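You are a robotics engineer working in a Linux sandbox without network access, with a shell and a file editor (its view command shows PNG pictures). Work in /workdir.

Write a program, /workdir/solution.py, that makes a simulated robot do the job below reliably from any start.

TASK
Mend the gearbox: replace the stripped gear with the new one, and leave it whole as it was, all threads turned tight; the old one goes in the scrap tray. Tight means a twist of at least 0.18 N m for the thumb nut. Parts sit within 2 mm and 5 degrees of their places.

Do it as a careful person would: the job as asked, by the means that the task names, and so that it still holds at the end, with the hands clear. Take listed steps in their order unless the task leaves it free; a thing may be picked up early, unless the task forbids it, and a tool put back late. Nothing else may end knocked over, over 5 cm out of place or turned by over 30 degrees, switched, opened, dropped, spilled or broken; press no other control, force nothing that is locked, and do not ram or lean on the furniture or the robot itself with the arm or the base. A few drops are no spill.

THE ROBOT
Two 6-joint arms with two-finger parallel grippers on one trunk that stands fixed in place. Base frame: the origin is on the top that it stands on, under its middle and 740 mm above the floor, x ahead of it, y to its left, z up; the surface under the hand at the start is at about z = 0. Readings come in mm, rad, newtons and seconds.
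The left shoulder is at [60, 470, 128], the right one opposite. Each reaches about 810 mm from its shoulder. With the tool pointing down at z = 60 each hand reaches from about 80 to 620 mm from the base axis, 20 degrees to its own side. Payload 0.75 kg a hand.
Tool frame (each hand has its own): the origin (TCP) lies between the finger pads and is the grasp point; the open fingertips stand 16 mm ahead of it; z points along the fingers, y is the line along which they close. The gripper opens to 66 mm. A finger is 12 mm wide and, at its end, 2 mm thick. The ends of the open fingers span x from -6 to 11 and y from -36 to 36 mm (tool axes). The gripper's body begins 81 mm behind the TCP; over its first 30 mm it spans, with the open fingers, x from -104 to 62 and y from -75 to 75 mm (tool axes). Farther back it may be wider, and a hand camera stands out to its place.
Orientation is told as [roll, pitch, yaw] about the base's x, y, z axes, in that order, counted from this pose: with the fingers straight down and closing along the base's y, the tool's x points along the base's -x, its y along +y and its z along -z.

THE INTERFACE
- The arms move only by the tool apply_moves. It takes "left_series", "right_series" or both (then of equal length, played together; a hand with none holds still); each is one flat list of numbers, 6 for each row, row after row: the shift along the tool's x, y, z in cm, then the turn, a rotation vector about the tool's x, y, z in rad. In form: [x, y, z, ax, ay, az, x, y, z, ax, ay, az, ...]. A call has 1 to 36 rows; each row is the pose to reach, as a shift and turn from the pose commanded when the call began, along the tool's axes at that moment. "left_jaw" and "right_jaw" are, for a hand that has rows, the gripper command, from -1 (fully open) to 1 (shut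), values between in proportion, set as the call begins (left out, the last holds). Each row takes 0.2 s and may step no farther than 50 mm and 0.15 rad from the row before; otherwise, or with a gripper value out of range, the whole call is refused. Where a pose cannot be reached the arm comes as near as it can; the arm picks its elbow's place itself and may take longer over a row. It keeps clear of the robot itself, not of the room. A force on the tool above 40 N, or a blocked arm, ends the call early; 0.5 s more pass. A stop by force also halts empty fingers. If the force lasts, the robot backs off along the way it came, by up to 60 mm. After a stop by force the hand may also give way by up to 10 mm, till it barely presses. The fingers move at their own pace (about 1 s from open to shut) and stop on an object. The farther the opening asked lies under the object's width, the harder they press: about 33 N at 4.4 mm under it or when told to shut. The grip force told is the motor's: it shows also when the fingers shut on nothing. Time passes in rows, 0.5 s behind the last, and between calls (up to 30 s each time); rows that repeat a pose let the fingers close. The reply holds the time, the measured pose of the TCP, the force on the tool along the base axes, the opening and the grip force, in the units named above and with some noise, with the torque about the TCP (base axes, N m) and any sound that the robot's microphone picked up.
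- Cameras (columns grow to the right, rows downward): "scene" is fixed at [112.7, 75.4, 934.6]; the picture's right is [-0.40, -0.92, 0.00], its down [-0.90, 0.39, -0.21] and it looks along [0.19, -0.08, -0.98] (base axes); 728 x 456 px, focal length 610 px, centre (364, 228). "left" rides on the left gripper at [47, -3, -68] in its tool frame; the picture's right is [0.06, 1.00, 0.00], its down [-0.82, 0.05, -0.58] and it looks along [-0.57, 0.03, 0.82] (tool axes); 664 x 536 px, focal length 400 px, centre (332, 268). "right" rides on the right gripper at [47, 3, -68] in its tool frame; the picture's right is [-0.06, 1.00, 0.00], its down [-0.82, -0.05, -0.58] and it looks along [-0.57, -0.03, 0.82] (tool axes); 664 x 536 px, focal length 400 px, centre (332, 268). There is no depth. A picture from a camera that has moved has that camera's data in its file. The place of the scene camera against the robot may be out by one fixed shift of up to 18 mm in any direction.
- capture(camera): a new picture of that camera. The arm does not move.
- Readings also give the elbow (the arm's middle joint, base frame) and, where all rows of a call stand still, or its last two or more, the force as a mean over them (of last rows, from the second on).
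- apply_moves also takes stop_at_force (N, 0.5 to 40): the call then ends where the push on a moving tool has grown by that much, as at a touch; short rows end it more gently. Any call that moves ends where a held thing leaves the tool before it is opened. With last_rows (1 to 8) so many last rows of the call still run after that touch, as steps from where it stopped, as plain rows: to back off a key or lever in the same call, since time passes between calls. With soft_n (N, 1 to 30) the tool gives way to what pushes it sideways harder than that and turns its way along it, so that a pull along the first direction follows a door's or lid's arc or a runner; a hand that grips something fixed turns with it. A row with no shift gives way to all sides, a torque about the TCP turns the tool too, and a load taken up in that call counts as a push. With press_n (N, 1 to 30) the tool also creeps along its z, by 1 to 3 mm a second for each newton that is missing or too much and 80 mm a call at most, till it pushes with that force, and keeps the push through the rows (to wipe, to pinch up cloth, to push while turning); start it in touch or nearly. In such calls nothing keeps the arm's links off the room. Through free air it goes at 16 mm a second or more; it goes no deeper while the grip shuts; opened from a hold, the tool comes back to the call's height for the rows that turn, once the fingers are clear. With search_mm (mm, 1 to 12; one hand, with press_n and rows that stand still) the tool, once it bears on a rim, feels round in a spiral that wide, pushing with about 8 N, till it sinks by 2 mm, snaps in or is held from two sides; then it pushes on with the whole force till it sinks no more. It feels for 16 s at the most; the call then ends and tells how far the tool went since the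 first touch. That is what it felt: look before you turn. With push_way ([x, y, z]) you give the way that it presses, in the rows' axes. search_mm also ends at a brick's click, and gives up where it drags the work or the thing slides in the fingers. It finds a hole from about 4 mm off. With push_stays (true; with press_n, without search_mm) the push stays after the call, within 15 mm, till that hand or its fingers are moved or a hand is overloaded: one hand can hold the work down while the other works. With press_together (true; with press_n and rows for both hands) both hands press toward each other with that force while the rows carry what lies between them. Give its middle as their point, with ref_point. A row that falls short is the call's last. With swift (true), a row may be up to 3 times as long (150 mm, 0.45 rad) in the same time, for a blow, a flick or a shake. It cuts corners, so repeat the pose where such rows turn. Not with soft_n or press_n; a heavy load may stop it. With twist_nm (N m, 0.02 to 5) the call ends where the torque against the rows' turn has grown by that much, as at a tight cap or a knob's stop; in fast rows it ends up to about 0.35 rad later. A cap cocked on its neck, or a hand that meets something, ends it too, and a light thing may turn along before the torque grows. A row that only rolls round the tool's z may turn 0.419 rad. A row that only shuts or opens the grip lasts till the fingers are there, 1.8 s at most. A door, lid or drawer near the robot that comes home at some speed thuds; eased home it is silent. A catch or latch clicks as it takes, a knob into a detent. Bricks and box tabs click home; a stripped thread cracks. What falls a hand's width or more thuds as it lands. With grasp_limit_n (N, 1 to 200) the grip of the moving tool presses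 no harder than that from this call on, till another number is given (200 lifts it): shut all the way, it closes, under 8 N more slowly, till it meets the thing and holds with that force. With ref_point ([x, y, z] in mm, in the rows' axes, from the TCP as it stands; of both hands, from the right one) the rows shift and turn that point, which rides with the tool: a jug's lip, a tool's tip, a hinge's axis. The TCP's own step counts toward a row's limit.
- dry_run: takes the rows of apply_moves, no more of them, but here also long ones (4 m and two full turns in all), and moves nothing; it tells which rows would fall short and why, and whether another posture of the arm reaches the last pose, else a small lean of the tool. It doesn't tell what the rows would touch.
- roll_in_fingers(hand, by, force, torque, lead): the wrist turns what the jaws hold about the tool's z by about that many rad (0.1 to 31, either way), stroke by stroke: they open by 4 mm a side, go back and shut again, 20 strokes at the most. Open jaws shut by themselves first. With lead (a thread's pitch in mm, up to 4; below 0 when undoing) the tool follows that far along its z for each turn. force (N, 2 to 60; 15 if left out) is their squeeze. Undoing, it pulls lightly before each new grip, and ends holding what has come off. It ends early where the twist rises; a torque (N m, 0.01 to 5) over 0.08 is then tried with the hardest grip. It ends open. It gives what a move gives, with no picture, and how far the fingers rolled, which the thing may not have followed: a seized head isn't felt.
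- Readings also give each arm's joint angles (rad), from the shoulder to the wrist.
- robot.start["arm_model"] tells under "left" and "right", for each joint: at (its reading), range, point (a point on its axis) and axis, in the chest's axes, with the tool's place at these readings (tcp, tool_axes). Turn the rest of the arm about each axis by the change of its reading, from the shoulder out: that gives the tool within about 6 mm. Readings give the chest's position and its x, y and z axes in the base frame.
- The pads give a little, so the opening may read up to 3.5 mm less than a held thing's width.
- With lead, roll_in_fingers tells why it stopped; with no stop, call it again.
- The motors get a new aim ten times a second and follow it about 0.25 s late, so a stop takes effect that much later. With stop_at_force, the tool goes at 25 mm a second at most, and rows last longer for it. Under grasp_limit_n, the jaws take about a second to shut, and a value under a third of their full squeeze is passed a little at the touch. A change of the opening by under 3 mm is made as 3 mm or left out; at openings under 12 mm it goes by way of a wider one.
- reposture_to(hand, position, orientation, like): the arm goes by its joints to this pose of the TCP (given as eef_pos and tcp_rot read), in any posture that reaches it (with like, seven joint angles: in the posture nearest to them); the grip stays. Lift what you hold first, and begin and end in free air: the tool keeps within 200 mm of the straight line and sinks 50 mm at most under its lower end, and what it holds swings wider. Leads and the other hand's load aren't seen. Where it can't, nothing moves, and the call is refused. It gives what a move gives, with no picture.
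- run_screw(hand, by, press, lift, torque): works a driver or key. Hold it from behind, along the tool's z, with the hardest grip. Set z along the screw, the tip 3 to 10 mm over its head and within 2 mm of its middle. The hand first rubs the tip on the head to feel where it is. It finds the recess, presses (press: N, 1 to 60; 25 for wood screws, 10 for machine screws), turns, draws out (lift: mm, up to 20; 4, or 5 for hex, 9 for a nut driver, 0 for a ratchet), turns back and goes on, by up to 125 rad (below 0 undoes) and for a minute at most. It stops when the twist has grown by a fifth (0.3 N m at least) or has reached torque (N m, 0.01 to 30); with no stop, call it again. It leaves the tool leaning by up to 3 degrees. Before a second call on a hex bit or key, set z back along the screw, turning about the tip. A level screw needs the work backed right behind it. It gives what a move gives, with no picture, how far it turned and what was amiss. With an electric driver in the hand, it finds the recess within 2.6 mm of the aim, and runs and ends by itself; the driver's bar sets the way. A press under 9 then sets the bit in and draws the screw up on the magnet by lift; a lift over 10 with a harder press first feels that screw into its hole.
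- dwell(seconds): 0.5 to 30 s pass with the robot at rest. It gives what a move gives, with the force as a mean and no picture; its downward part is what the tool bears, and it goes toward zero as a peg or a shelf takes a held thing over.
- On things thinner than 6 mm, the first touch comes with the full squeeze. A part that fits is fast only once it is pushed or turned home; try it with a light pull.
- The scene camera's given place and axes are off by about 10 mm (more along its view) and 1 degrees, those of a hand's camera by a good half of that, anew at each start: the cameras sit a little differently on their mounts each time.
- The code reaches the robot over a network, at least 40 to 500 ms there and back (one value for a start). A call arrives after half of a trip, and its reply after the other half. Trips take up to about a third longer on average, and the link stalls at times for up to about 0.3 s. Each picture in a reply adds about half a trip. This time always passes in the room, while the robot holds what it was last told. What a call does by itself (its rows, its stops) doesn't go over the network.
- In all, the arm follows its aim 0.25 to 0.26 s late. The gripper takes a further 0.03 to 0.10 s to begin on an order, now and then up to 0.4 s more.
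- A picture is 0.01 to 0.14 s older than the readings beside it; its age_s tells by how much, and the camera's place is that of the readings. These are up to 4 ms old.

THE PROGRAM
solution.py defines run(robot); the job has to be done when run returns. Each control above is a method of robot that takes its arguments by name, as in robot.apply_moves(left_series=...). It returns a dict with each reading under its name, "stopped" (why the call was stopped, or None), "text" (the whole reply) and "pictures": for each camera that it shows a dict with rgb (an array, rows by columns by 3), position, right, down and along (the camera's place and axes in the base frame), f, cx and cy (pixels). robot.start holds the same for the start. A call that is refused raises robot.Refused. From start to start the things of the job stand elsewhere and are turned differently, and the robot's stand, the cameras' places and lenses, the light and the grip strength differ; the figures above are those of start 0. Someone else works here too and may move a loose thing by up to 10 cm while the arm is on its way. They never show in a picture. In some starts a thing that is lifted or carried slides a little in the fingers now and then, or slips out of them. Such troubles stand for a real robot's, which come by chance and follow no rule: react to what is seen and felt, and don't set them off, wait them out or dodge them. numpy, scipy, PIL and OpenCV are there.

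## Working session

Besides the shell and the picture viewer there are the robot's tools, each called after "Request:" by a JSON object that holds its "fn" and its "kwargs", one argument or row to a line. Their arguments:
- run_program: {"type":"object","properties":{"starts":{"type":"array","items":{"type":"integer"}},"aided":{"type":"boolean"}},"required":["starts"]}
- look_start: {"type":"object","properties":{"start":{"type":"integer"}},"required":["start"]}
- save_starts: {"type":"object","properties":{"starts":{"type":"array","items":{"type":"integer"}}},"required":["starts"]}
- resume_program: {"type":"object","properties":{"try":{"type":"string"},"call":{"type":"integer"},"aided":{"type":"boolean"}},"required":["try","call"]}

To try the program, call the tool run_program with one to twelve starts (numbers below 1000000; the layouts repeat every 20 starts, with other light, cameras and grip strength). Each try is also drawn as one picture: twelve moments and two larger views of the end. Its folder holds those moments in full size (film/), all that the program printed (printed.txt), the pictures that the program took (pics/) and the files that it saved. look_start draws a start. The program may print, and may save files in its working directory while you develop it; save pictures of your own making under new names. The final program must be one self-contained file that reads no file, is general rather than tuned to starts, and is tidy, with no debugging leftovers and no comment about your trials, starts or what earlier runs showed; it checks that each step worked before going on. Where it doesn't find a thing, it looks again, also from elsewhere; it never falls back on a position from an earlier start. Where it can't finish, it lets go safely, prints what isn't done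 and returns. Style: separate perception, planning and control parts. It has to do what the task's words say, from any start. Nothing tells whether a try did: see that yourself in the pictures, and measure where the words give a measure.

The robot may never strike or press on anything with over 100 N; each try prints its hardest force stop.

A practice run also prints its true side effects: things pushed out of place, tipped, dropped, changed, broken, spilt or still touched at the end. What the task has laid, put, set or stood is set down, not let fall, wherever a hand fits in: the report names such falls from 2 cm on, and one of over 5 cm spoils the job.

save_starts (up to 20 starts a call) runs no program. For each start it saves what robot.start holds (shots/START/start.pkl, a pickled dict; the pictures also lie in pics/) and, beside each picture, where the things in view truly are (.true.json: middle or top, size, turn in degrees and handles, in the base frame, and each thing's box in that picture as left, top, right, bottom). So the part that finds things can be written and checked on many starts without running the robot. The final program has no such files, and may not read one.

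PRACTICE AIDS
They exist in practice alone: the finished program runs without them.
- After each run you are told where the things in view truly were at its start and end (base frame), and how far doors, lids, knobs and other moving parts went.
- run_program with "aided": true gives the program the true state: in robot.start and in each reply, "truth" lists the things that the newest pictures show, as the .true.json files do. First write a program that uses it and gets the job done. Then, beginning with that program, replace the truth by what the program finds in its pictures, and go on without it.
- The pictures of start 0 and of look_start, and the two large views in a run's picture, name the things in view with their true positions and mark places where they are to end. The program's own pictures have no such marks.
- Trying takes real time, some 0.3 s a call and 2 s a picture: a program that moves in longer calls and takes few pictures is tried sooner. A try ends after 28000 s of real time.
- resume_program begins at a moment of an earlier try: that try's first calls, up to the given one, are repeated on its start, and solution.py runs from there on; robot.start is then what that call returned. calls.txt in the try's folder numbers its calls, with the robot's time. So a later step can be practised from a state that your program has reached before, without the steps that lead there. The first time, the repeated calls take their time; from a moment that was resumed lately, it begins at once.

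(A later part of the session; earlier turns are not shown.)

View /workdir/pics/sheet0.png

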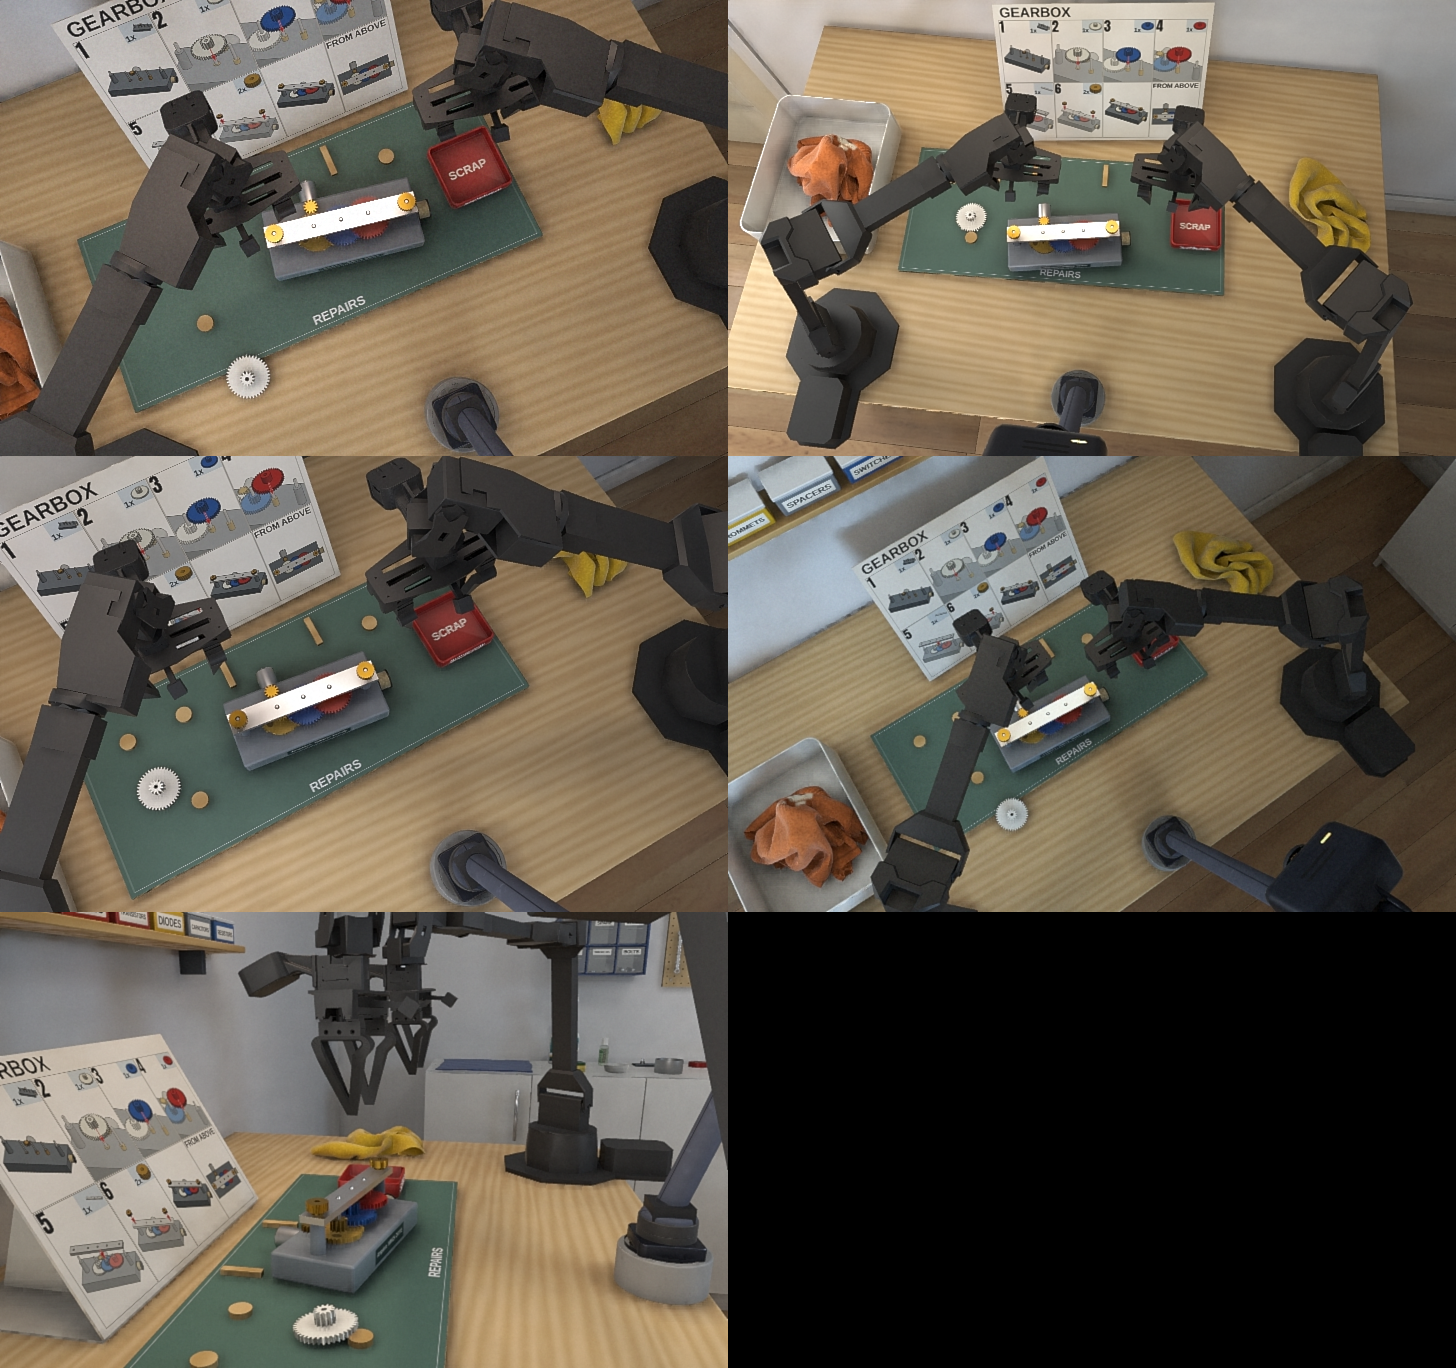

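View /workdir/pics/sheet1.png

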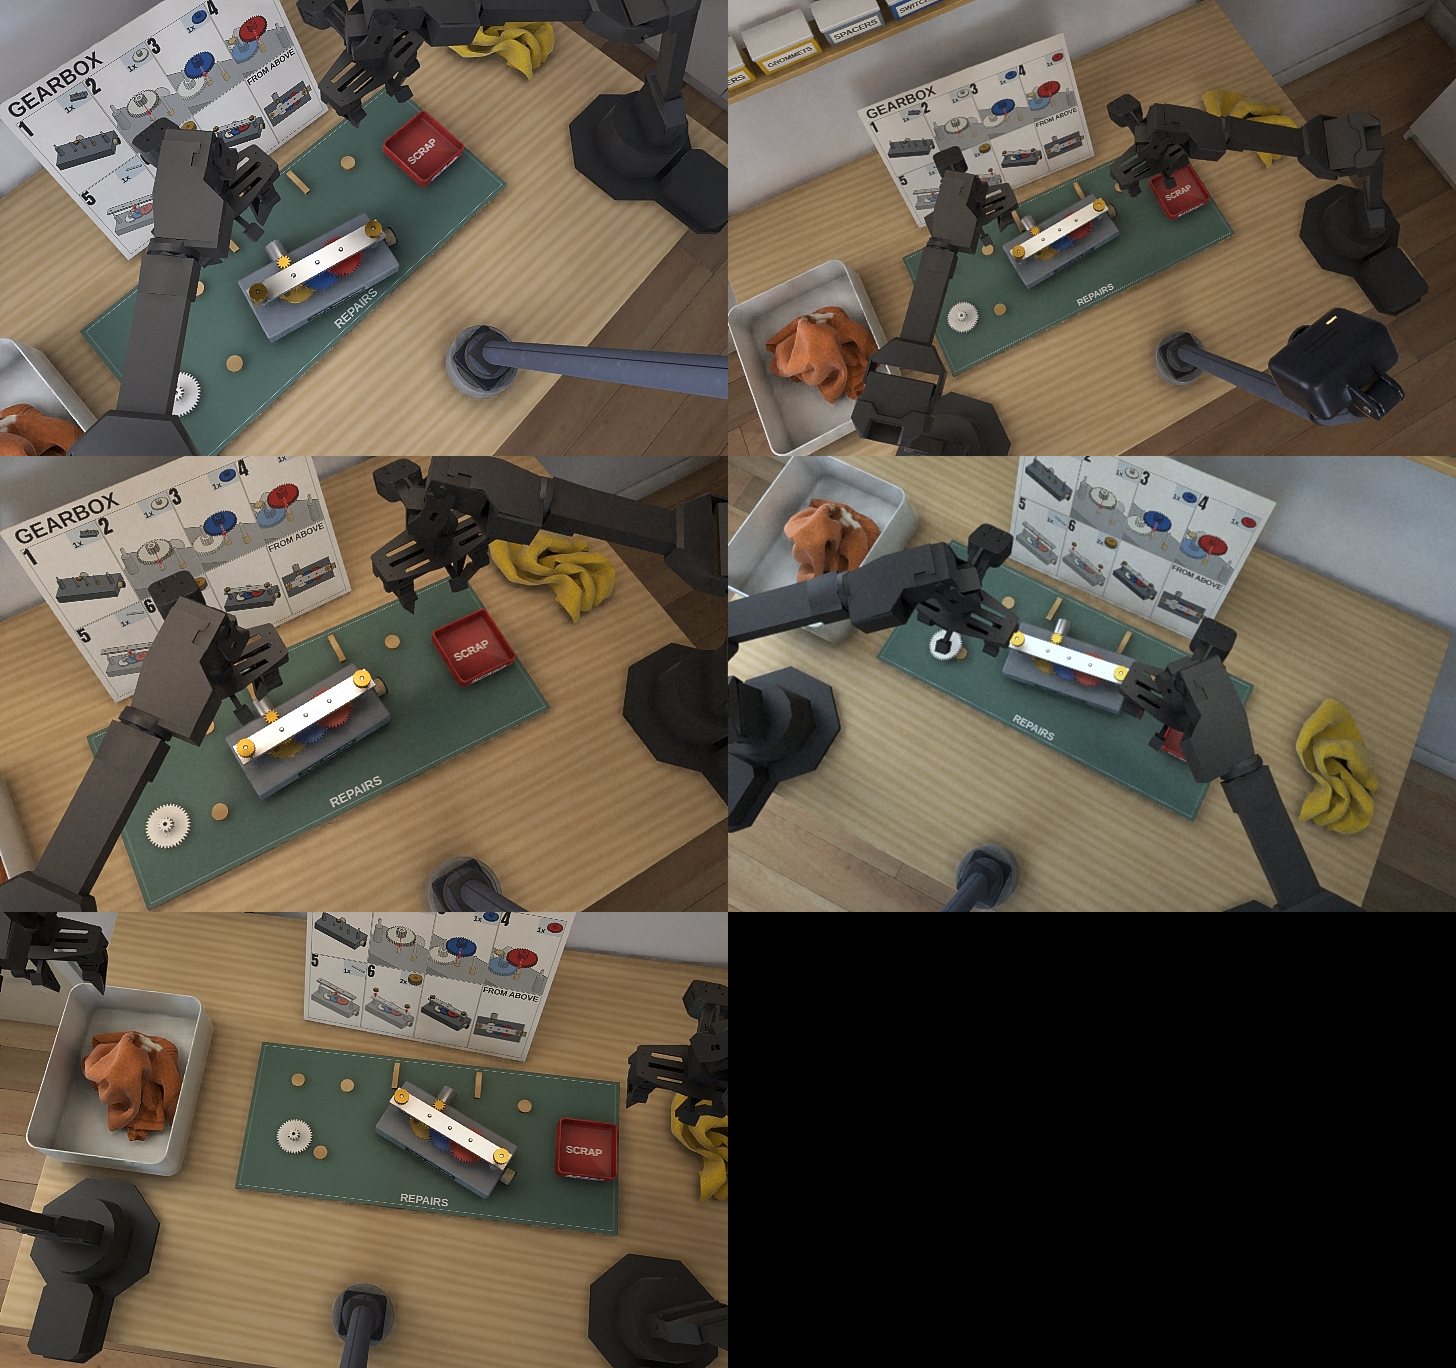

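View /workdir/pics/sheet2.png

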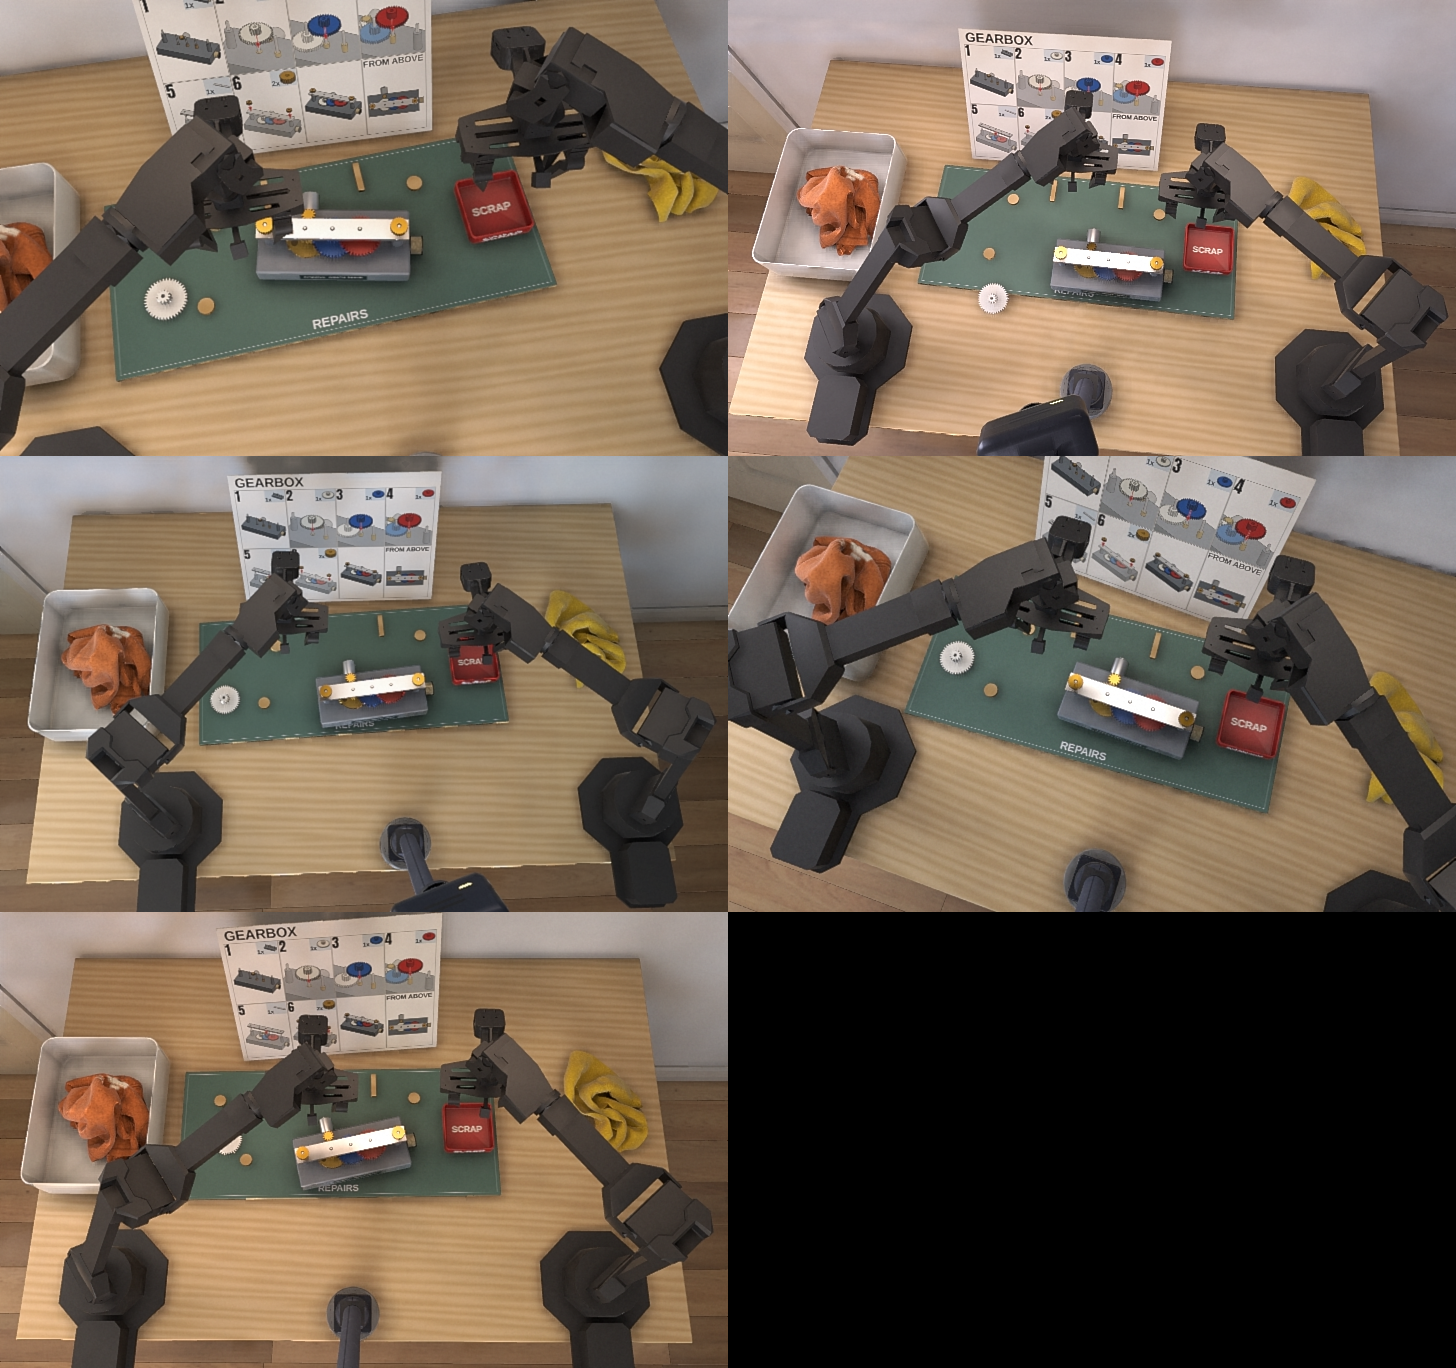

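View /workdir/pics/sheet3.png

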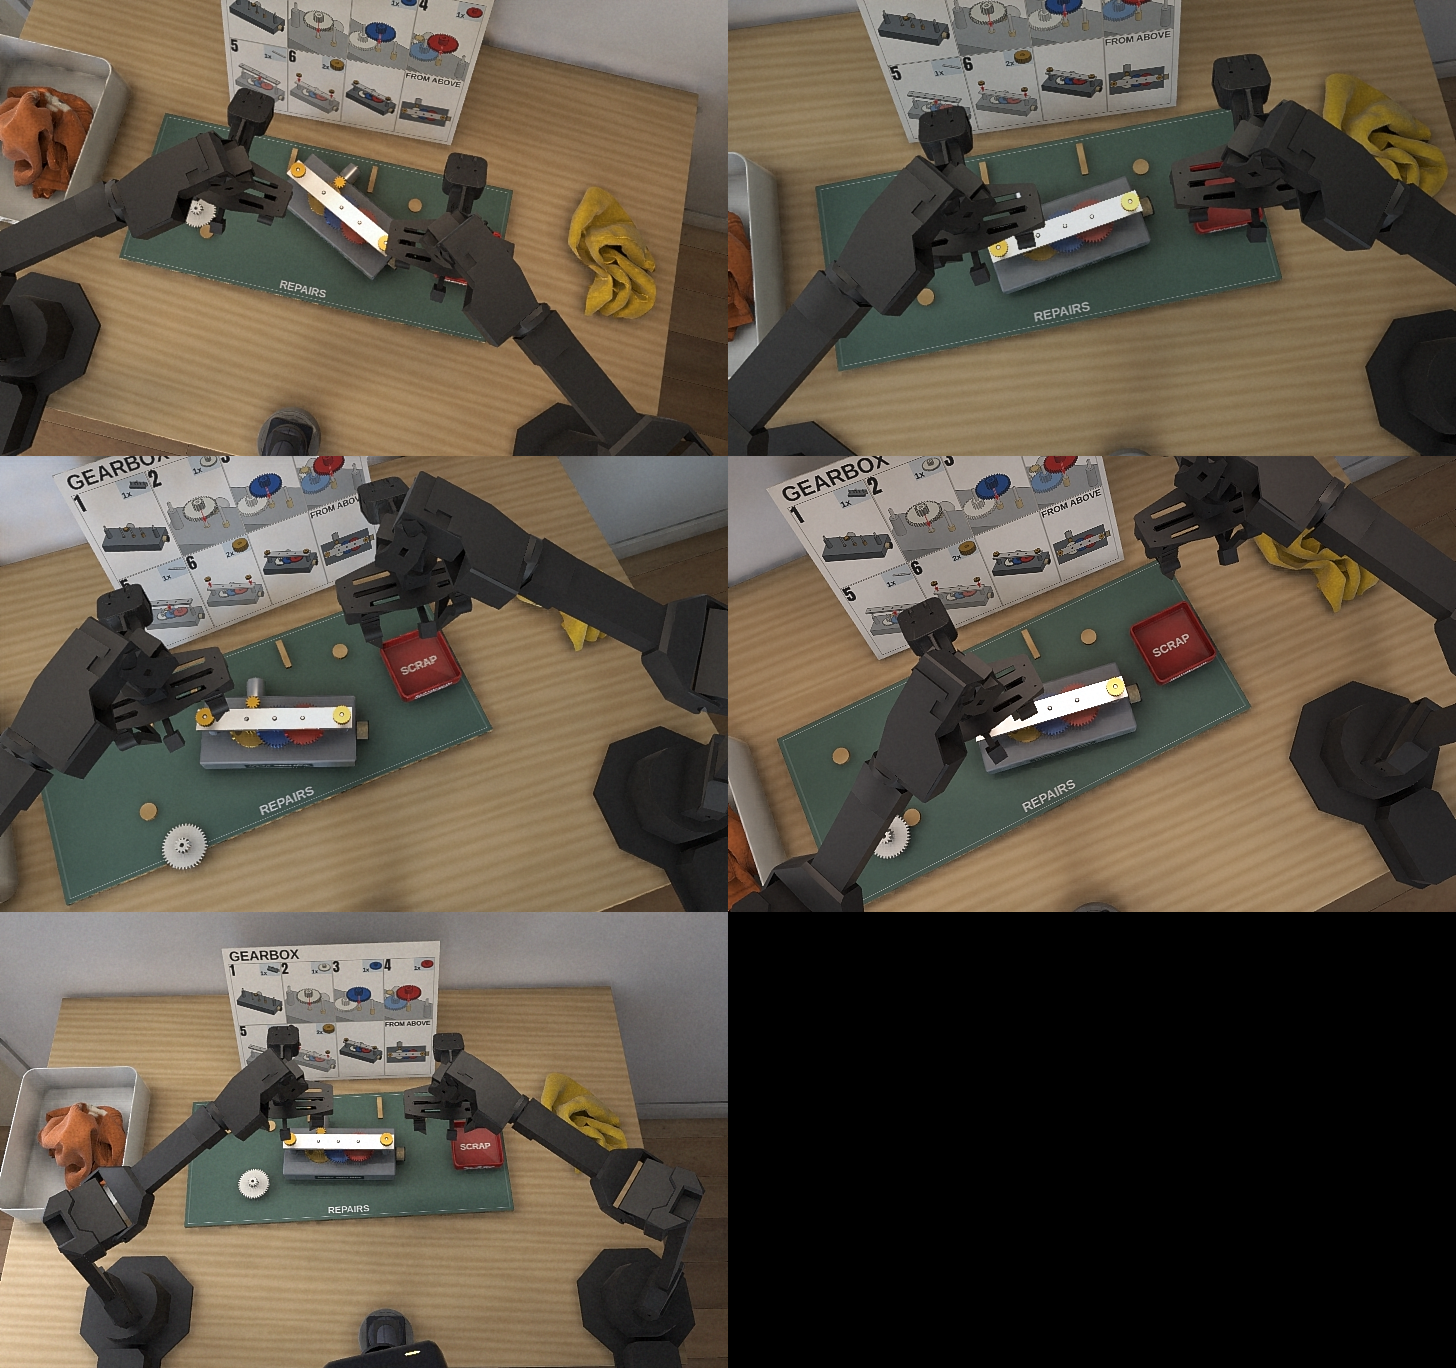

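```bash
cd /workdir; python3 -c "
from PIL import Image
im=Image.open('shots/4/pics/000_scene.png')
a=im.crop((230,220,450,456)).resize((880,944),Image.LANCZOS)
b=Image.open('shots/7/pics/000_scene.png').crop((10,0,360,250)).resize((1050,750),Image.LANCZOS)
o=Image.new('RGB',(1930,944)); o.paste(a,(0,0)); o.paste(b,(880,0)); o.save('pics/z1.png')
import pickle
for s in range(20):
    d=pickle.load(open(f'shots/{s}/start.pkl','rb'))
    p=d['pictures']
    print(s,d['left_eef_pos'],d['left_tcp_rot'],d['right_eef_pos'],d['right_tcp_rot'],d['chest position'],p['left']['f'],p['right']['f'],p['left']['rgb'].shape,p['scene']['f'],p['scene']['position'], d['arm_model']['left']['point'][0])
"
```

```text
0 [318.3, 153.7, 235.0] [0.016, 0.014, -0.005] [323.8, -139.3, 235.1] [-0.016, 0.014, 0.007] [0.1, 0.1, 128.0] 399.9 399.9 (536, 664, 3) 610.3 [112.7  75.4 934.6] [60.0, 470.0, -48.0]
1 [323.7, 140.5, 234.8] [0.016, 0.014, -0.005] [328.3, -127.1, 234.5] [-0.016, 0.014, 0.009] [-0.3, 0.1, 128.0] 399.9 399.9 (536, 664, 3) 626.4 [ -92.   -30.1 1238.1] [60.0, 470.0, -48.0]
2 [355.8, 219.6, 235.5] [0.01, 0.014, -0.003] [279.2, -71.9, 280.7] [-0.017, 0.009, 0.005] [-0.0, 0.1, 128.1] 399.9 399.9 (536, 664, 3) 626.4 [ 43.3 166.7 937.1] [60.0, 470.0, -48.0]
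3 [333.1, 118.3, 264.6] [0.017, 0.014, -0.004] [276.4, -80.2, 268.5] [-0.017, 0.009, 0.007] [-0.1, -0.1, 127.9] 399.9 399.9 (536, 664, 3) 626.4 [ -26.3  196.4 1226.7] [60.0, 470.0, -48.0]
4 [333.9, 116.1, 234.2] [0.018, 0.014, -0.005] [310.4, -168.0, 235.8] [-0.014, 0.012, 0.009] [-0.2, -0.1, 127.9] 399.9 399.9 (536, 664, 3) 616.5 [218.1 708.6 328.6] [60.0, 470.0, -48.0]
5 [319.2, 152.3, 234.6] [0.017, 0.014, -0.002] [336.0, -105.5, 233.9] [-0.016, 0.014, 0.009] [-0.1, -0.0, 127.9] 399.9 399.9 (536, 664, 3) 626.4 [ 25.6 246.  946.9] [60.0, 470.0, -48.0]
6 [343.8, 238.1, 235.4] [0.012, 0.016, -0.002] [279.1, -69.6, 258.9] [-0.016, 0.009, 0.007] [0.1, -0.2, 128.0] 399.9 399.9 (536, 664, 3) 626.4 [ -81.   239.2 1259.8] [60.0, 470.0, -48.0]
7 [316.2, 158.3, 235.5] [0.014, 0.012, -0.002] [330.2, -123.8, 234.4] [-0.018, 0.014, 0.007] [0.1, 0.0, 127.9] 399.9 399.9 (536, 664, 3) 626.4 [ 10.8 143.5 928.8] [60.0, 470.0, -48.0]
8 [317.5, 154.7, 235.4] [0.016, 0.013, -0.005] [321.8, -143.0, 234.8] [-0.017, 0.014, 0.007] [-0.1, -0.0, 127.9] 399.9 399.9 (536, 664, 3) 514.9 [155.2 -97.7 939.2] [60.0, 470.0, -48.0]
9 [396.0, 471.4, 277.5] [0.0, 0.019, 0.002] [325.6, -357.5, 284.1] [-0.009, 0.017, 0.003] [-0.2, -0.0, 127.9] 399.9 399.9 (536, 664, 3) 624.9 [  -4.5  -19.3 1052.4] [60.0, 470.0, -48.0]
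10 [310.8, 168.6, 234.9] [0.016, 0.014, -0.003] [319.9, -148.9, 270.6] [-0.016, 0.012, 0.007] [-0.0, -0.1, 128.0] 399.9 399.9 (536, 664, 3) 626.4 [ 22.6  77.7 925.7] [60.0, 470.0, -48.0]
11 [348.2, 52.7, 232.8] [0.019, 0.016, -0.007] [303.4, -181.8, 235.8] [-0.015, 0.012, 0.003] [-0.1, 0.1, 128.1] 399.9 399.9 (536, 664, 3) 626.4 [-160.6  -43.4 1281.1] [60.0, 470.0, -48.0]
12 [358.3, 215.4, 234.9] [0.014, 0.016, -0.003] [326.9, -131.8, 234.2] [-0.015, 0.014, 0.009] [-0.0, 0.1, 128.2] 399.9 399.9 (536, 664, 3) 626.4 [ -68.5   89.7 1291.8] [60.0, 470.0, -48.0]
13 [312.4, 165.6, 235.5] [0.016, 0.014, -0.005] [333.8, -112.6, 258.2] [-0.016, 0.014, 0.007] [-0.1, 0.1, 127.9] 399.9 399.9 (536, 664, 3) 545.3 [ 77.2   5.6 961.7] [60.0, 470.0, -48.0]
14 [345.0, 69.9, 233.3] [0.018, 0.014, -0.007] [354.6, -221.1, 235.6] [-0.012, 0.016, 0.005] [-0.0, 0.0, 128.1] 399.9 399.9 (536, 664, 3) 626.4 [ -20.6  -30.8 1279. ] [60.0, 470.0, -48.0]
15 [326.4, 133.4, 234.7] [0.019, 0.012, -0.007] [315.8, -157.4, 235.1] [-0.016, 0.014, 0.007] [-0.1, -0.1, 128.0] 399.9 399.9 (536, 664, 3) 542.7 [190.8 -64.  950.1] [60.0, 470.0, -48.0]
16 [330.7, 124.0, 234.3] [0.017, 0.012, -0.005] [318.9, -150.3, 270.0] [-0.016, 0.014, 0.007] [-0.1, -0.1, 128.1] 399.9 399.9 (536, 664, 3) 626.4 [174.7  24.6 955.7] [60.0, 470.0, -48.0]
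17 [322.4, 145.0, 234.4] [0.016, 0.012, -0.002] [328.0, -129.8, 276.2] [-0.016, 0.014, 0.005] [-0.1, -0.0, 127.9] 399.9 399.9 (536, 664, 3) 594.3 [ 52.1  33.4 906.2] [60.0, 470.0, -48.0]
18 [287.8, 3.0, 232.7] [0.019, 0.008, -0.009] [354.9, -300.8, 265.7] [-0.009, 0.017, 0.003] [-0.1, -0.1, 128.1] 399.9 399.9 (536, 664, 3) 626.4 [ 89.8 -27.4 954.9] [60.0, 470.0, -48.0]
19 [314.3, 163.0, 283.6] [0.018, 0.016, -0.004] [331.8, -116.6, 233.8] [-0.018, 0.014, 0.008] [0.1, 0.0, 128.1] 399.9 399.9 (536, 664, 3) 626.4 [-117.1   22.  1211.9] [60.0, 470.0, -48.0]
```

View /workdir/pics/z1.png

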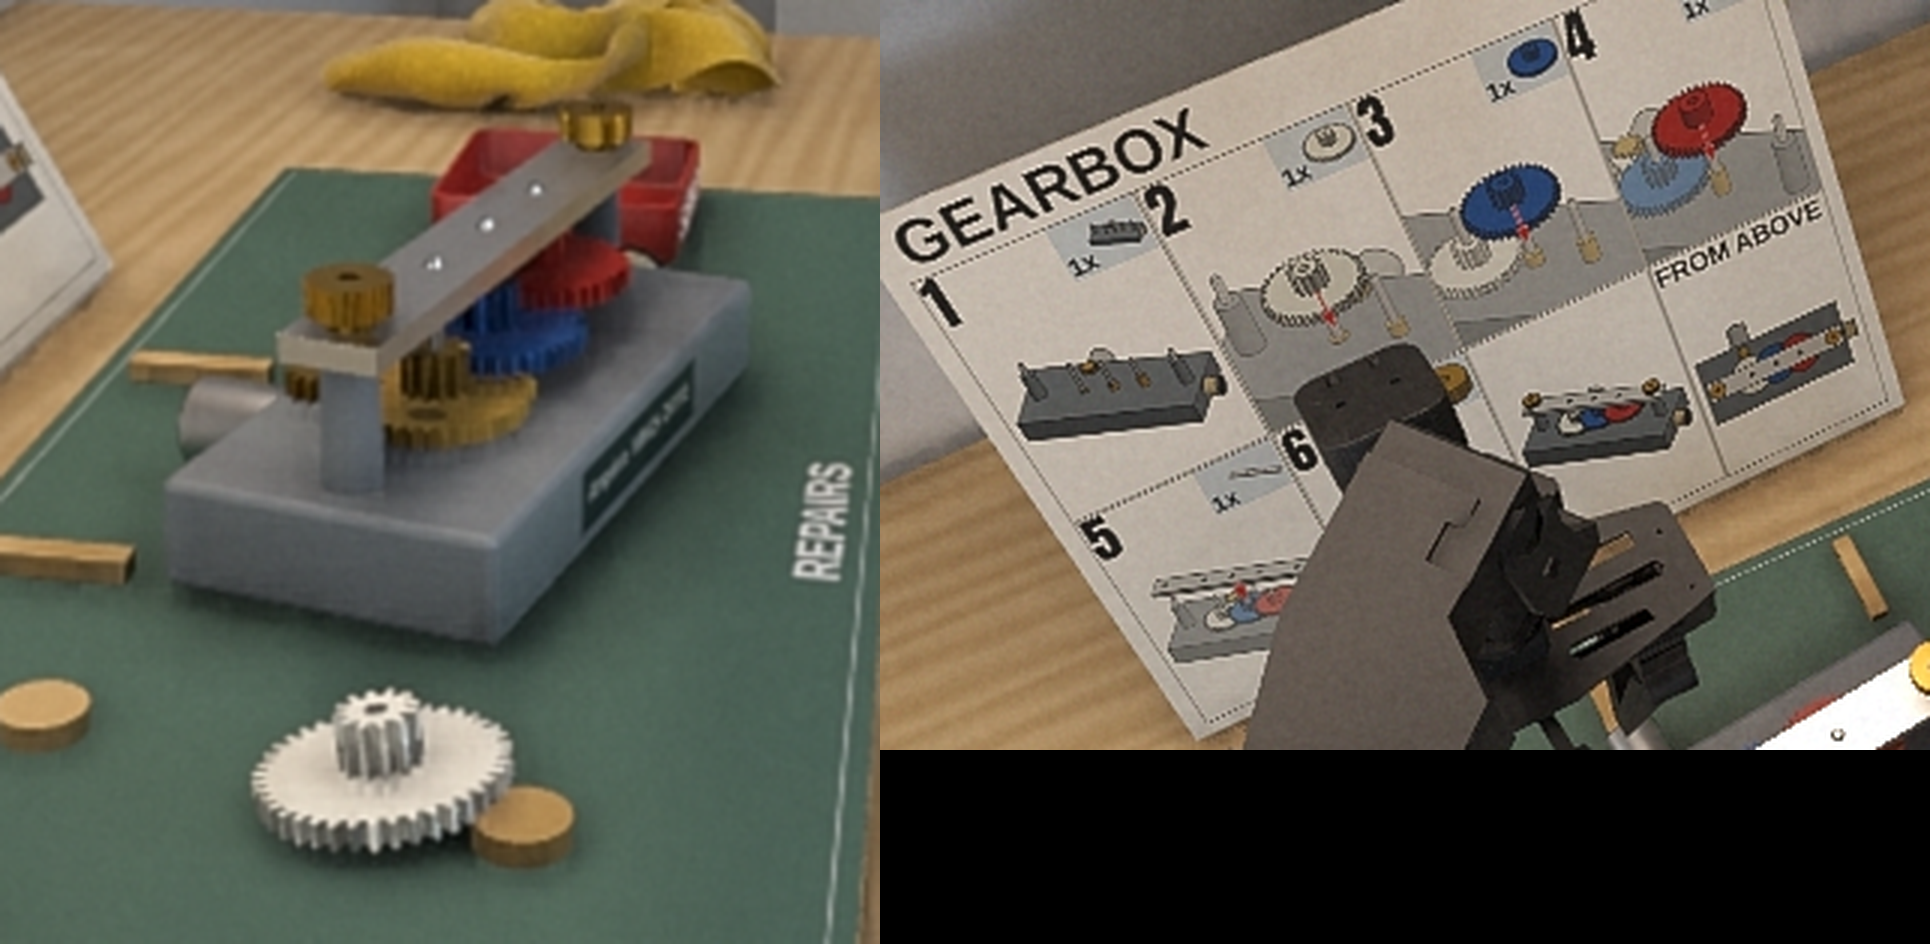

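```bash
cd /workdir; mkdir -p dev; cat > dev/base.py <<'EOF'
import numpy as np, pickle, time, os
from scipy.spatial.transform import Rotation as Rot
R0 = np.diag([-1.0, 1.0, -1.0])
def rpy_to_R(rpy): return Rot.from_euler('xyz', rpy).as_matrix() @ R0
def R_to_rpy(R): return Rot.from_matrix(R @ R0.T).as_euler('xyz')
def rv(v): return Rot.from_rotvec(v).as_matrix()
def logR(R): return Rot.from_matrix(R).as_rotvec()
LOG=[]
def rec(tag, r, **kw):
    d={k:v for k,v in r.items()}
    d['tag']=tag; d.update(kw); LOG.append(d)
def dump():
    pickle.dump(LOG,open('log.pkl','wb'))
class Arm:
    def __init__(s, robot, side):
        s.robot=robot; s.side=side; s.r=robot.start
        s.cp=s.p.copy(); s.cR=s.R.copy()
    @property
    def p(s): return np.array(s.r[s.side+'_eef_pos'])
    @property
    def R(s): return rpy_to_R(s.r[s.side+'_tcp_rot'])
    def g(s,k): return s.r[s.side+'_'+k]
    def show(s,tag):
        print(tag,'t',s.r['t'],'cmd',s.cp.round(1),R_to_rpy(s.cR).round(3),'meas',s.p,s.g('tcp_rot'),'err',(s.p-s.cp).round(1),'F',s.g('wrist_force'),'T',s.g('ft_torque'),'w',s.g('gripper_width'),s.g('grasp_force'),'stop',s.r['stopped'],list(s.r.get('pictures',{})))
        rec(tag,s.r,cp=s.cp.copy(),cR=s.cR.copy(),side=s.side)
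    def repost(s,p,R,tag='repost'):
        s.r=s.robot.reposture_to(hand=s.side,position=[float(x) for x in p],orientation=[float(x) for x in R_to_rpy(R)])
        s.cp=np.array(p,float); s.cR=R.copy(); s.show(tag)
    def move(s,p,R=None,step=30,rstep=0.12,hold=0,jaw=None,tag='move',**kw):
        R=s.cR if R is None else R
        p=np.array(p,float)
        d=s.cR.T@(p-s.cp); w=logR(s.cR.T@R)
        n=int(max(1,np.ceil(np.linalg.norm(d)/step),np.ceil(np.linalg.norm(w)/rstep)))
        rows=[list(d*k/n/10)+list(w*k/n) for k in list(range(1,n+1))+[n]*hold]
        a={s.side+'_series':[float(x) for r in rows for x in r]}
        if jaw is not None: a[s.side+'_jaw']=jaw
        s.r=s.robot.apply_moves(**a,**kw)
        s.cp=p; s.cR=R.copy(); s.show(tag)
        return s.r
    def cap(s,cam=None,tag='cap'):
        r=s.robot.capture(camera=cam or s.side); rec(tag,r,side=s.side); return r
def truth(r,name):
    return [t for t in r['truth'] if t['name']==name]
EOF
cat > dev/e1.py <<'EOF'
def run(robot):
    print(os.getcwd(), os.listdir('.'), [a for a in dir(robot) if not a.startswith('_')])
    print(type(robot.start['truth']))
    L=Arm(robot,'left'); Rr=Arm(robot,'right')
    t0=time.time()
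    r=L.move(L.cp,tag='null'); print(r['text'], r.keys(), time.time()-t0)
    t0=time.time()
    Rr.r=L.r
    Rr.repost([300,-330,240],R0); print(Rr.r['text'],time.time()-t0)
    L.repost([320,140,200],R0)
    t0=time.time()
    r=L.cap(); print(r['text'], r.keys(),time.time()-t0)
    for p in ([320,140,150],[320,86,150],[312,48,150],[300,-45,150],[300,48,200],[260,48,150],[260,48,200]):
        t0=time.time()
        r=L.move(p); print(time.time()-t0)
        if 'left' not in r['pictures']: L.cap()
    print(r['text'])
    dump()
EOF
cat dev/base.py dev/e1.py > solution.py
```

```text
(no output)
```

Request:
{"fn": "run_program", "kwargs": {
  "starts": [0],
  "aided": true
}}

```text
start 0: the program ran to its end; ended at 12 s after 18 calls; force stops 0; side effects: none; picture: runs/002_start0/film.png
truly, at the start (base frame, mm): gearbox housing middle [326.0, 35.0, 58.0], turned -100.0 degrees; new gear middle [167.0, 261.0, 16.0], turned -119.0 degrees; blue gear middle [312.0, 48.0, 65.0], turned -100.0 degrees; red gear middle [305.0, 10.0, 73.0], turned -100.0 degrees; bridge bar middle [312.0, 48.0, 89.0], turned -100.0 degrees; thumb nut middle [328.0, 141.0, 100.0], turned -100.0 degrees; thumb nut middle [296.0, -45.0, 100.0], turned -100.0 degrees; stripped gear middle [318.0, 86.0, 57.0], turned -100.0 degrees; scrap top [324.0, -168.0, 14.0], turned -90.0 degrees; scrap tray middle [324.0, -168.0, 23.0], turned -90.0 degrees; repair board middle [325.0, 100.0, 9.0], turned -90.0 degrees; gearbox leaflet middle [581.0, 70.0, 133.0], turned -89.0 degrees; duster middle [374.0, -421.0, 16.0], its own corners [[296.0, -471.0, 1.0], [269.0, -395.0, 10.0], [463.0, -411.0, 1.0], [377.0, -510.0, 4.0]], 30% lying open
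truly, at the end (base frame, mm): gearbox housing middle [326.0, 35.0, 58.0], turned -100.0 degrees; new gear middle [167.0, 261.0, 16.0], turned -119.0 degrees; blue gear middle [312.0, 48.0, 65.0], turned -100.0 degrees; red gear middle [305.0, 10.0, 73.0], turned -100.0 degrees; bridge bar middle [312.0, 48.0, 89.0], turned -100.0 degrees; thumb nut middle [328.0, 141.0, 100.0], turned -100.0 degrees; thumb nut middle [296.0, -45.0, 100.0], turned -100.0 degrees; stripped gear middle [318.0, 86.0, 57.0], turned -100.0 degrees; scrap top [324.0, -168.0, 14.0], turned -90.0 degrees; repair board middle [325.0, 100.0, 9.0], turned -90.0 degrees; duster middle [374.0, -421.0, 16.0], its own corners [[296.0, -471.0, 1.0], [269.0, -395.0, 10.0], [463.0, -411.0, 1.0], [377.0, -510.0, 4.0]], 30% lying open; scrap tray middle [324.0, -168.0, 23.0], turned -90.0 degrees; gearbox leaflet middle [581.0, 70.0, 133.0], turned -89.0 degrees

chest axes: [[1.0, 0.0, 0.0], [0.0, 1.0, 0.0], [0.0, 0.0, 1.0]] 0.7278265953063965
repost t 3.1 cmd [320. 140. 200.] [0. 0. 0.] meas [322.  142.  197.2] [0.009, 0.007, -0.004] err [ 2.   2.  -2.8] F [0.6, -0.2, 1.4] T [0.03, 0.03, -0.06] w 65.9 0.0 stop None []
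taken dict_keys(['stopped', 'text', 'taken', 'truth', 'pictures']) 0.661144495010376
move t 4.1 cmd [320. 140. 150.] [0. 0. 0.] meas [322.2 142.7 147.4] [0.009, 0.007, -0.004] err [ 2.2  2.7 -2.6] F [-0.9, 0.5, 1.4] T [0.02, 0.04, -0.04] w 65.9 0.0 stop None []
0.4855992794036865
move t 5.3 cmd [320.  86. 150.] [0. 0. 0.] meas [319.5  88.6 141.2] [0.019, 0.012, -0.002] err [-0.5  2.6 -8.8] F [-3.1, 4.3, -0.5] T [-0.06, 0.01, -0.05] w 65.9 0.0 stop None []
0.5283651351928711
move t 6.3 cmd [312.  48. 150.] [0. 0. 0.] meas [312.   50.8 139.1] [0.019, 0.012, -0.004] err [  0.    2.8 -10.9] F [-3.7, 6.3, -1.1] T [-0.04, -0.01, -0.04] w 65.9 0.1 stop None []
0.5087583065032959
move t 7.8 cmd [300. -45. 150.] [0. 0. 0.] meas [301.8 -37.2 139.8] [0.023, 0.011, -0.002] err [  1.8   7.8 -10.2] F [-1.8, 5.2, -0.2] T [0.0, -0.04, -0.08] w 65.9 0.1 stop None []
0.6975464820861816
move t 9.3 cmd [300.  48. 200.] [0. 0. 0.] meas [296.7  50.3 184.2] [0.031, 0.018, 0.002] err [ -3.3   2.3 -15.8] F [3.6, -6.7, 1.7] T [0.03, 0.06, 0.08] w 65.9 0.1 stop None []
0.7362749576568604
move t 10.6 cmd [260.  48. 150.] [0. 0. 0.] meas [260.2  54.8 134.6] [0.033, 0.016, -0.002] err [  0.2   6.8 -15.4] F [2.9, -5.4, 0.6] T [0.01, 0.03, -0.05] w 65.9 0.0 stop None []
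0.6653919219970703
move t 11.6 cmd [260.  48. 200.] [0. 0. 0.] meas [260.1  54.  180.6] [0.04, 0.019, -0.002] err [  0.1   6.  -19.4] F [0.3, -0.7, -2.1] T [-0.02, 0.01, 0.03] w 65.9 0.0 stop None []
0.5724308490753174
t: 11.6
left_eef_pos: [260.1, 54.0, 180.6]
left_tcp_rot: [0.04, 0.019, -0.002]
left_wrist_force: [0.3, -0.7, -2.1]
left_ft_torque: [-0.02, 0.01, 0.03]
left_gripper_width: 65.9
left_grasp_force: 0.0
left_joint angles: [1.122, 0.394, 0.0, 1.183, 0.0, 1.609, 1.119]
left_elbow: [133.7, 317.0, 381.7]
right_eef_pos: [300.0, -328.8, 234.1]
right_tcp_rot: [-0.011, 0.017, -0.002]
right_wrist_force: [2.1, 1.5, 1.4]
right_ft_torque: [-0.02, 0.04, -0.08]
right_gripper_width: 65.9
right_grasp_force: 0.0
right_joint angles: [0.532, -0.253, 0.0, 1.822, 0.0, 1.593, 0.532]
right_elbow: [44.9, -479.0, 433.1]
left joints allow a turn about the tool's z of: [4.189, -1.92]
chest position: [0.1, 0.1, 128.0]
chest axes: [[1.0, 0.0, 0.0], [0.0, 1.0, 0.0], [0.0, 0.0, 1.0]]
```

```bash
cd /workdir; ls -R runs | head -60; head -60 runs/002_start0/printed.txt | cut -c1-300; cat runs/002_start0/calls.txt | cut -c1-200
```

```text
runs:
002_start0

runs/002_start0:
calls.txt
film
film.png
log.pkl
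pics
printed.txt
solution.py

runs/002_start0/film:
00_0s.png
01_0s.png
02_5s.png
03_5s.png
04_5s.png
05_5s.png
06_11s.png
07_11s.png
08_11s.png
09_11s.png
10_12s.png
11_12s.png

runs/002_start0/pics:
000_left.json
000_left.png
000_right.json
000_right.png
000_scene.json
000_scene.png
004_left.json
004_left.png
006_left.json
006_left.png
009_left.json
009_left.png
011_left.json
011_left.png
013_left.json
013_left.png
015_left.json
015_left.png
018_left.json
018_left.png
020_left.json
020_left.png
/workdir/runs/002_start0 ['.link', 'solution.py', 'printed.txt', 'pics'] ['Refused', 'start']
<class 'list'>
null t 0.8 cmd [318.3 153.7 235. ] [ 0.016  0.014 -0.005] meas [318.2 153.8 235. ] [0.016, 0.014, -0.005] err [-0.1  0.1  0. ] F [-0.4, 1.2, 0.4] T [-0.09, -0.06, -0.01] w 65.9 0.0 stop None []
t: 0.8
left_eef_pos: [318.2, 153.8, 235.0]
left_tcp_rot: [0.016, 0.014, -0.005]
left_wrist_force: [-0.4, 1.2, 0.4]
left_mean force: [0.07, 0.21, -0.42]
left_ft_torque: [-0.09, -0.06, -0.01]
left_gripper_width: 65.9
left_grasp_force: 0.0
left_joint angles: [0.885, 0.185, 0.0, 1.311, 0.0, 1.669, 0.88]
left_elbow: [132.0, 381.9, 412.1]
right_eef_pos: [324.2, -138.8, 235.1]
right_tcp_rot: [-0.014, 0.011, 0.007]
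right_wrist_force: [2.2, 1.9, 2.1]
right_mean force: [1.3, 2.02, 0.92]
right_ft_torque: [-0.05, 0.07, 0.03]
right_gripper_width: 65.9
right_grasp_force: 0.0
right_joint angles: [0.897, 0.237, 0.0, 1.234, 0.0, 1.686, 0.89]
right_elbow: [139.9, -368.8, 405.9]
left joints allow a turn about the tool's z of: [3.84, -2.094]
chest position: [0.1, 0.1, 128.0]
chest axes: [[1.0, 0.0, 0.0], [0.0, 1.0, 0.0], [0.0, 0.0, 1.0]] dict_keys(['stopped', 'text', 't', 'left_eef_pos', 'left_tcp_rot', 'left_wrist_force', 'left_mean force', 'left_ft_torque', 'left_gripper_width', 'left_grasp_force', 'left_joint angles', 'left_elbow', 'right_eef_pos', 'right_tcp_rot', '
repost t 2.2 cmd [ 300. -330.  240.] [0. 0. 0.] meas [ 300.6 -327.9  234.8] [-0.011, 0.017, -0.002] err [ 0.6  2.1 -5.2] F [2.6, 2.2, 1.4] T [-0.01, 0.05, -0.05] w 65.9 0.1 stop None []
t: 2.2
left_eef_pos: [318.2, 153.8, 235.1]
left_tcp_rot: [0.016, 0.014, -0.005]
left_wrist_force: [-0.8, -0.2, -1.1]
left_ft_torque: [-0.08, -0.05, 0.03]
left_gripper_width: 65.9
left_grasp_force: 0.1
left_joint angles: [0.885, 0.185, 0.0, 1.311, 0.0, 1.669, 0.88]
left_elbow: [132.0, 381.9, 412.1]
right_eef_pos: [300.6, -327.9, 234.8]
right_tcp_rot: [-0.011, 0.017, -0.002]
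right_wrist_force: [2.6, 2.2, 1.4]
right_ft_torque: [-0.01, 0.05, -0.05]
right_gripper_width: 65.9
right_grasp_force: 0.1
right_joint angles: [0.534, -0.25, 0.0, 1.817, 0.0, 1.595, 0.534]
right_elbow: [45.8, -478.0, 432.9]
chest position: [0.1, 0.1, 128.0]
chest axes: [[1.0, 0.0, 0.0], [0.0, 1.0, 0.0], [0.0, 0.0, 1.0]] 0.7278265953063965
repost t 3.1 cmd [320. 140. 200.] [0. 0. 0.] meas [322.  142.  197.2] [0.009, 0.007, -0.004] err [ 2.   2.  -2.8] F [0.6, -0.2, 1.4] T [0.03, 0.03, -0.06] w 65.9 0.0 stop None []
taken dict_keys(['stopped', 'text', 'taken', 'truth', 'pictures']) 0.661144495010376
move t 4.1 cmd [320. 140. 150.] [0. 0. 0.] meas [322.2 142.7 147.4] [0.009, 0.007, -0.004] err [ 2.2  2.7 -2.6] F [-0.9, 0.5, 1.4] T [0.02, 0.04, -0.04] w 65.9 0.0 stop None []
0.4855992794036865
move t 5.3 cmd [320.  86. 150.] [0. 0. 0.] meas [319.5  88.6 141.2] [0.019, 0.012, -0.002] err [-0.5  2.6 -8.8] F [-3.1, 4.3, -0.5] T [-0.06, 0.01, -0.05] w 65.9 0.0 stop None []
0.5283651351928711
move t 6.3 cmd [312.  48. 150.] [0. 0. 0.] meas [312.   50.8 139.1] [0.019, 0.012, -0.004] err [  0.    2.8 -10.9] F [-3.7, 6.3, -1.1] T [-0.04, -0.01, -0.04] w 65.9 0.1 stop None []
0.5087583065032959
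move t 7.8 cmd [300. -45. 150.] [0. 0. 0.] meas [301.8 -37.2 139.8] [0.023, 0.011, -0.002] err [  1.8   7.8 -10.2] F [-1.8, 5.2, -0.2] T [0.0, -0.04, -0.08] w 65.9 0.1 stop None []
0.6975464820861816
move t 9.3 cmd [300.  48. 200.] [0. 0. 0.] meas [296.7  50.3 184.2] [0.031, 0.018, 0.002] err [ -3.3   2.3 -15.8] F [3.6, -6.7, 1.7] T [0.03, 0.06, 0.08] w 65.9 0.1 stop None []
0.7362749576568604
move t 10.6 cmd [260.  48. 150.] [0. 0. 0.] meas [260.2  54.8 134.6] [0.033, 0.016, -0.002] err [  0.2   6.8 -15.4] F [2.9, -5.4, 0.6] T [0.01, 0.03, -0.05] w 65.9 0.0 stop None []
0.6653919219970703
move t 11.6 cmd [260.  48. 200.] [0. 0. 0.] meas [260.1  54.  180.6] [0.04, 0.019, -0.002] err [  0.1   6.  -19.4] F [0.3, -0.7, -2.1] T [-0.02, 0.01, 0.03] w 65.9 0.0 stop None []
1 0.8 s apply_moves
2 2.2 s reposture_to
3 3.1 s reposture_to
4 3.1 s capture
5 4.1 s apply_moves
6 4.2 s capture
7 5.3 s apply_moves
8 5.3 s capture
9 6.3 s apply_moves
10 6.3 s capture
11 7.8 s apply_moves
12 7.8 s capture
13 9.3 s apply_moves
14 9.4 s capture
15 10.6 s apply_moves
16 10.6 s capture
17 11.6 s apply_moves
18 11.6 s capture
```

```bash
cd /workdir; cat > dev/mont.py <<'EOF'
import sys
from PIL import Image, ImageDraw
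def mont(files,out,cols=3,scale=1.0):
    ims=[Image.open(f).convert('RGB') for f in files]
    w=int(max(i.width for i in ims)*scale); h=int(max(i.height for i in ims)*scale)
    rows=(len(ims)+cols-1)//cols
    o=Image.new('RGB',(w*min(cols,len(ims)),h*rows))
    for k,(i,f) in enumerate(zip(ims,files)):
        i=i.resize((int(i.width*scale),int(i.height*scale)),Image.LANCZOS)
        ImageDraw.Draw(i).text((3,i.height-12),f.split('/')[-1],fill=(255,255,0))
        o.paste(i,((k%cols)*w,(k//cols)*h))
    o.save(out)
if __name__=='__main__':
    mont(sys.argv[4:],sys.argv[1],int(sys.argv[2]),float(sys.argv[3]))
EOF
cd runs/002_start0/pics; python3 /workdir/dev/mont.py /workdir/pics/m.png 3 1 004_left.png 006_left.png 011_left.png 013_left.png 018_left.png 020_left.png
```

```text
(no output)
```

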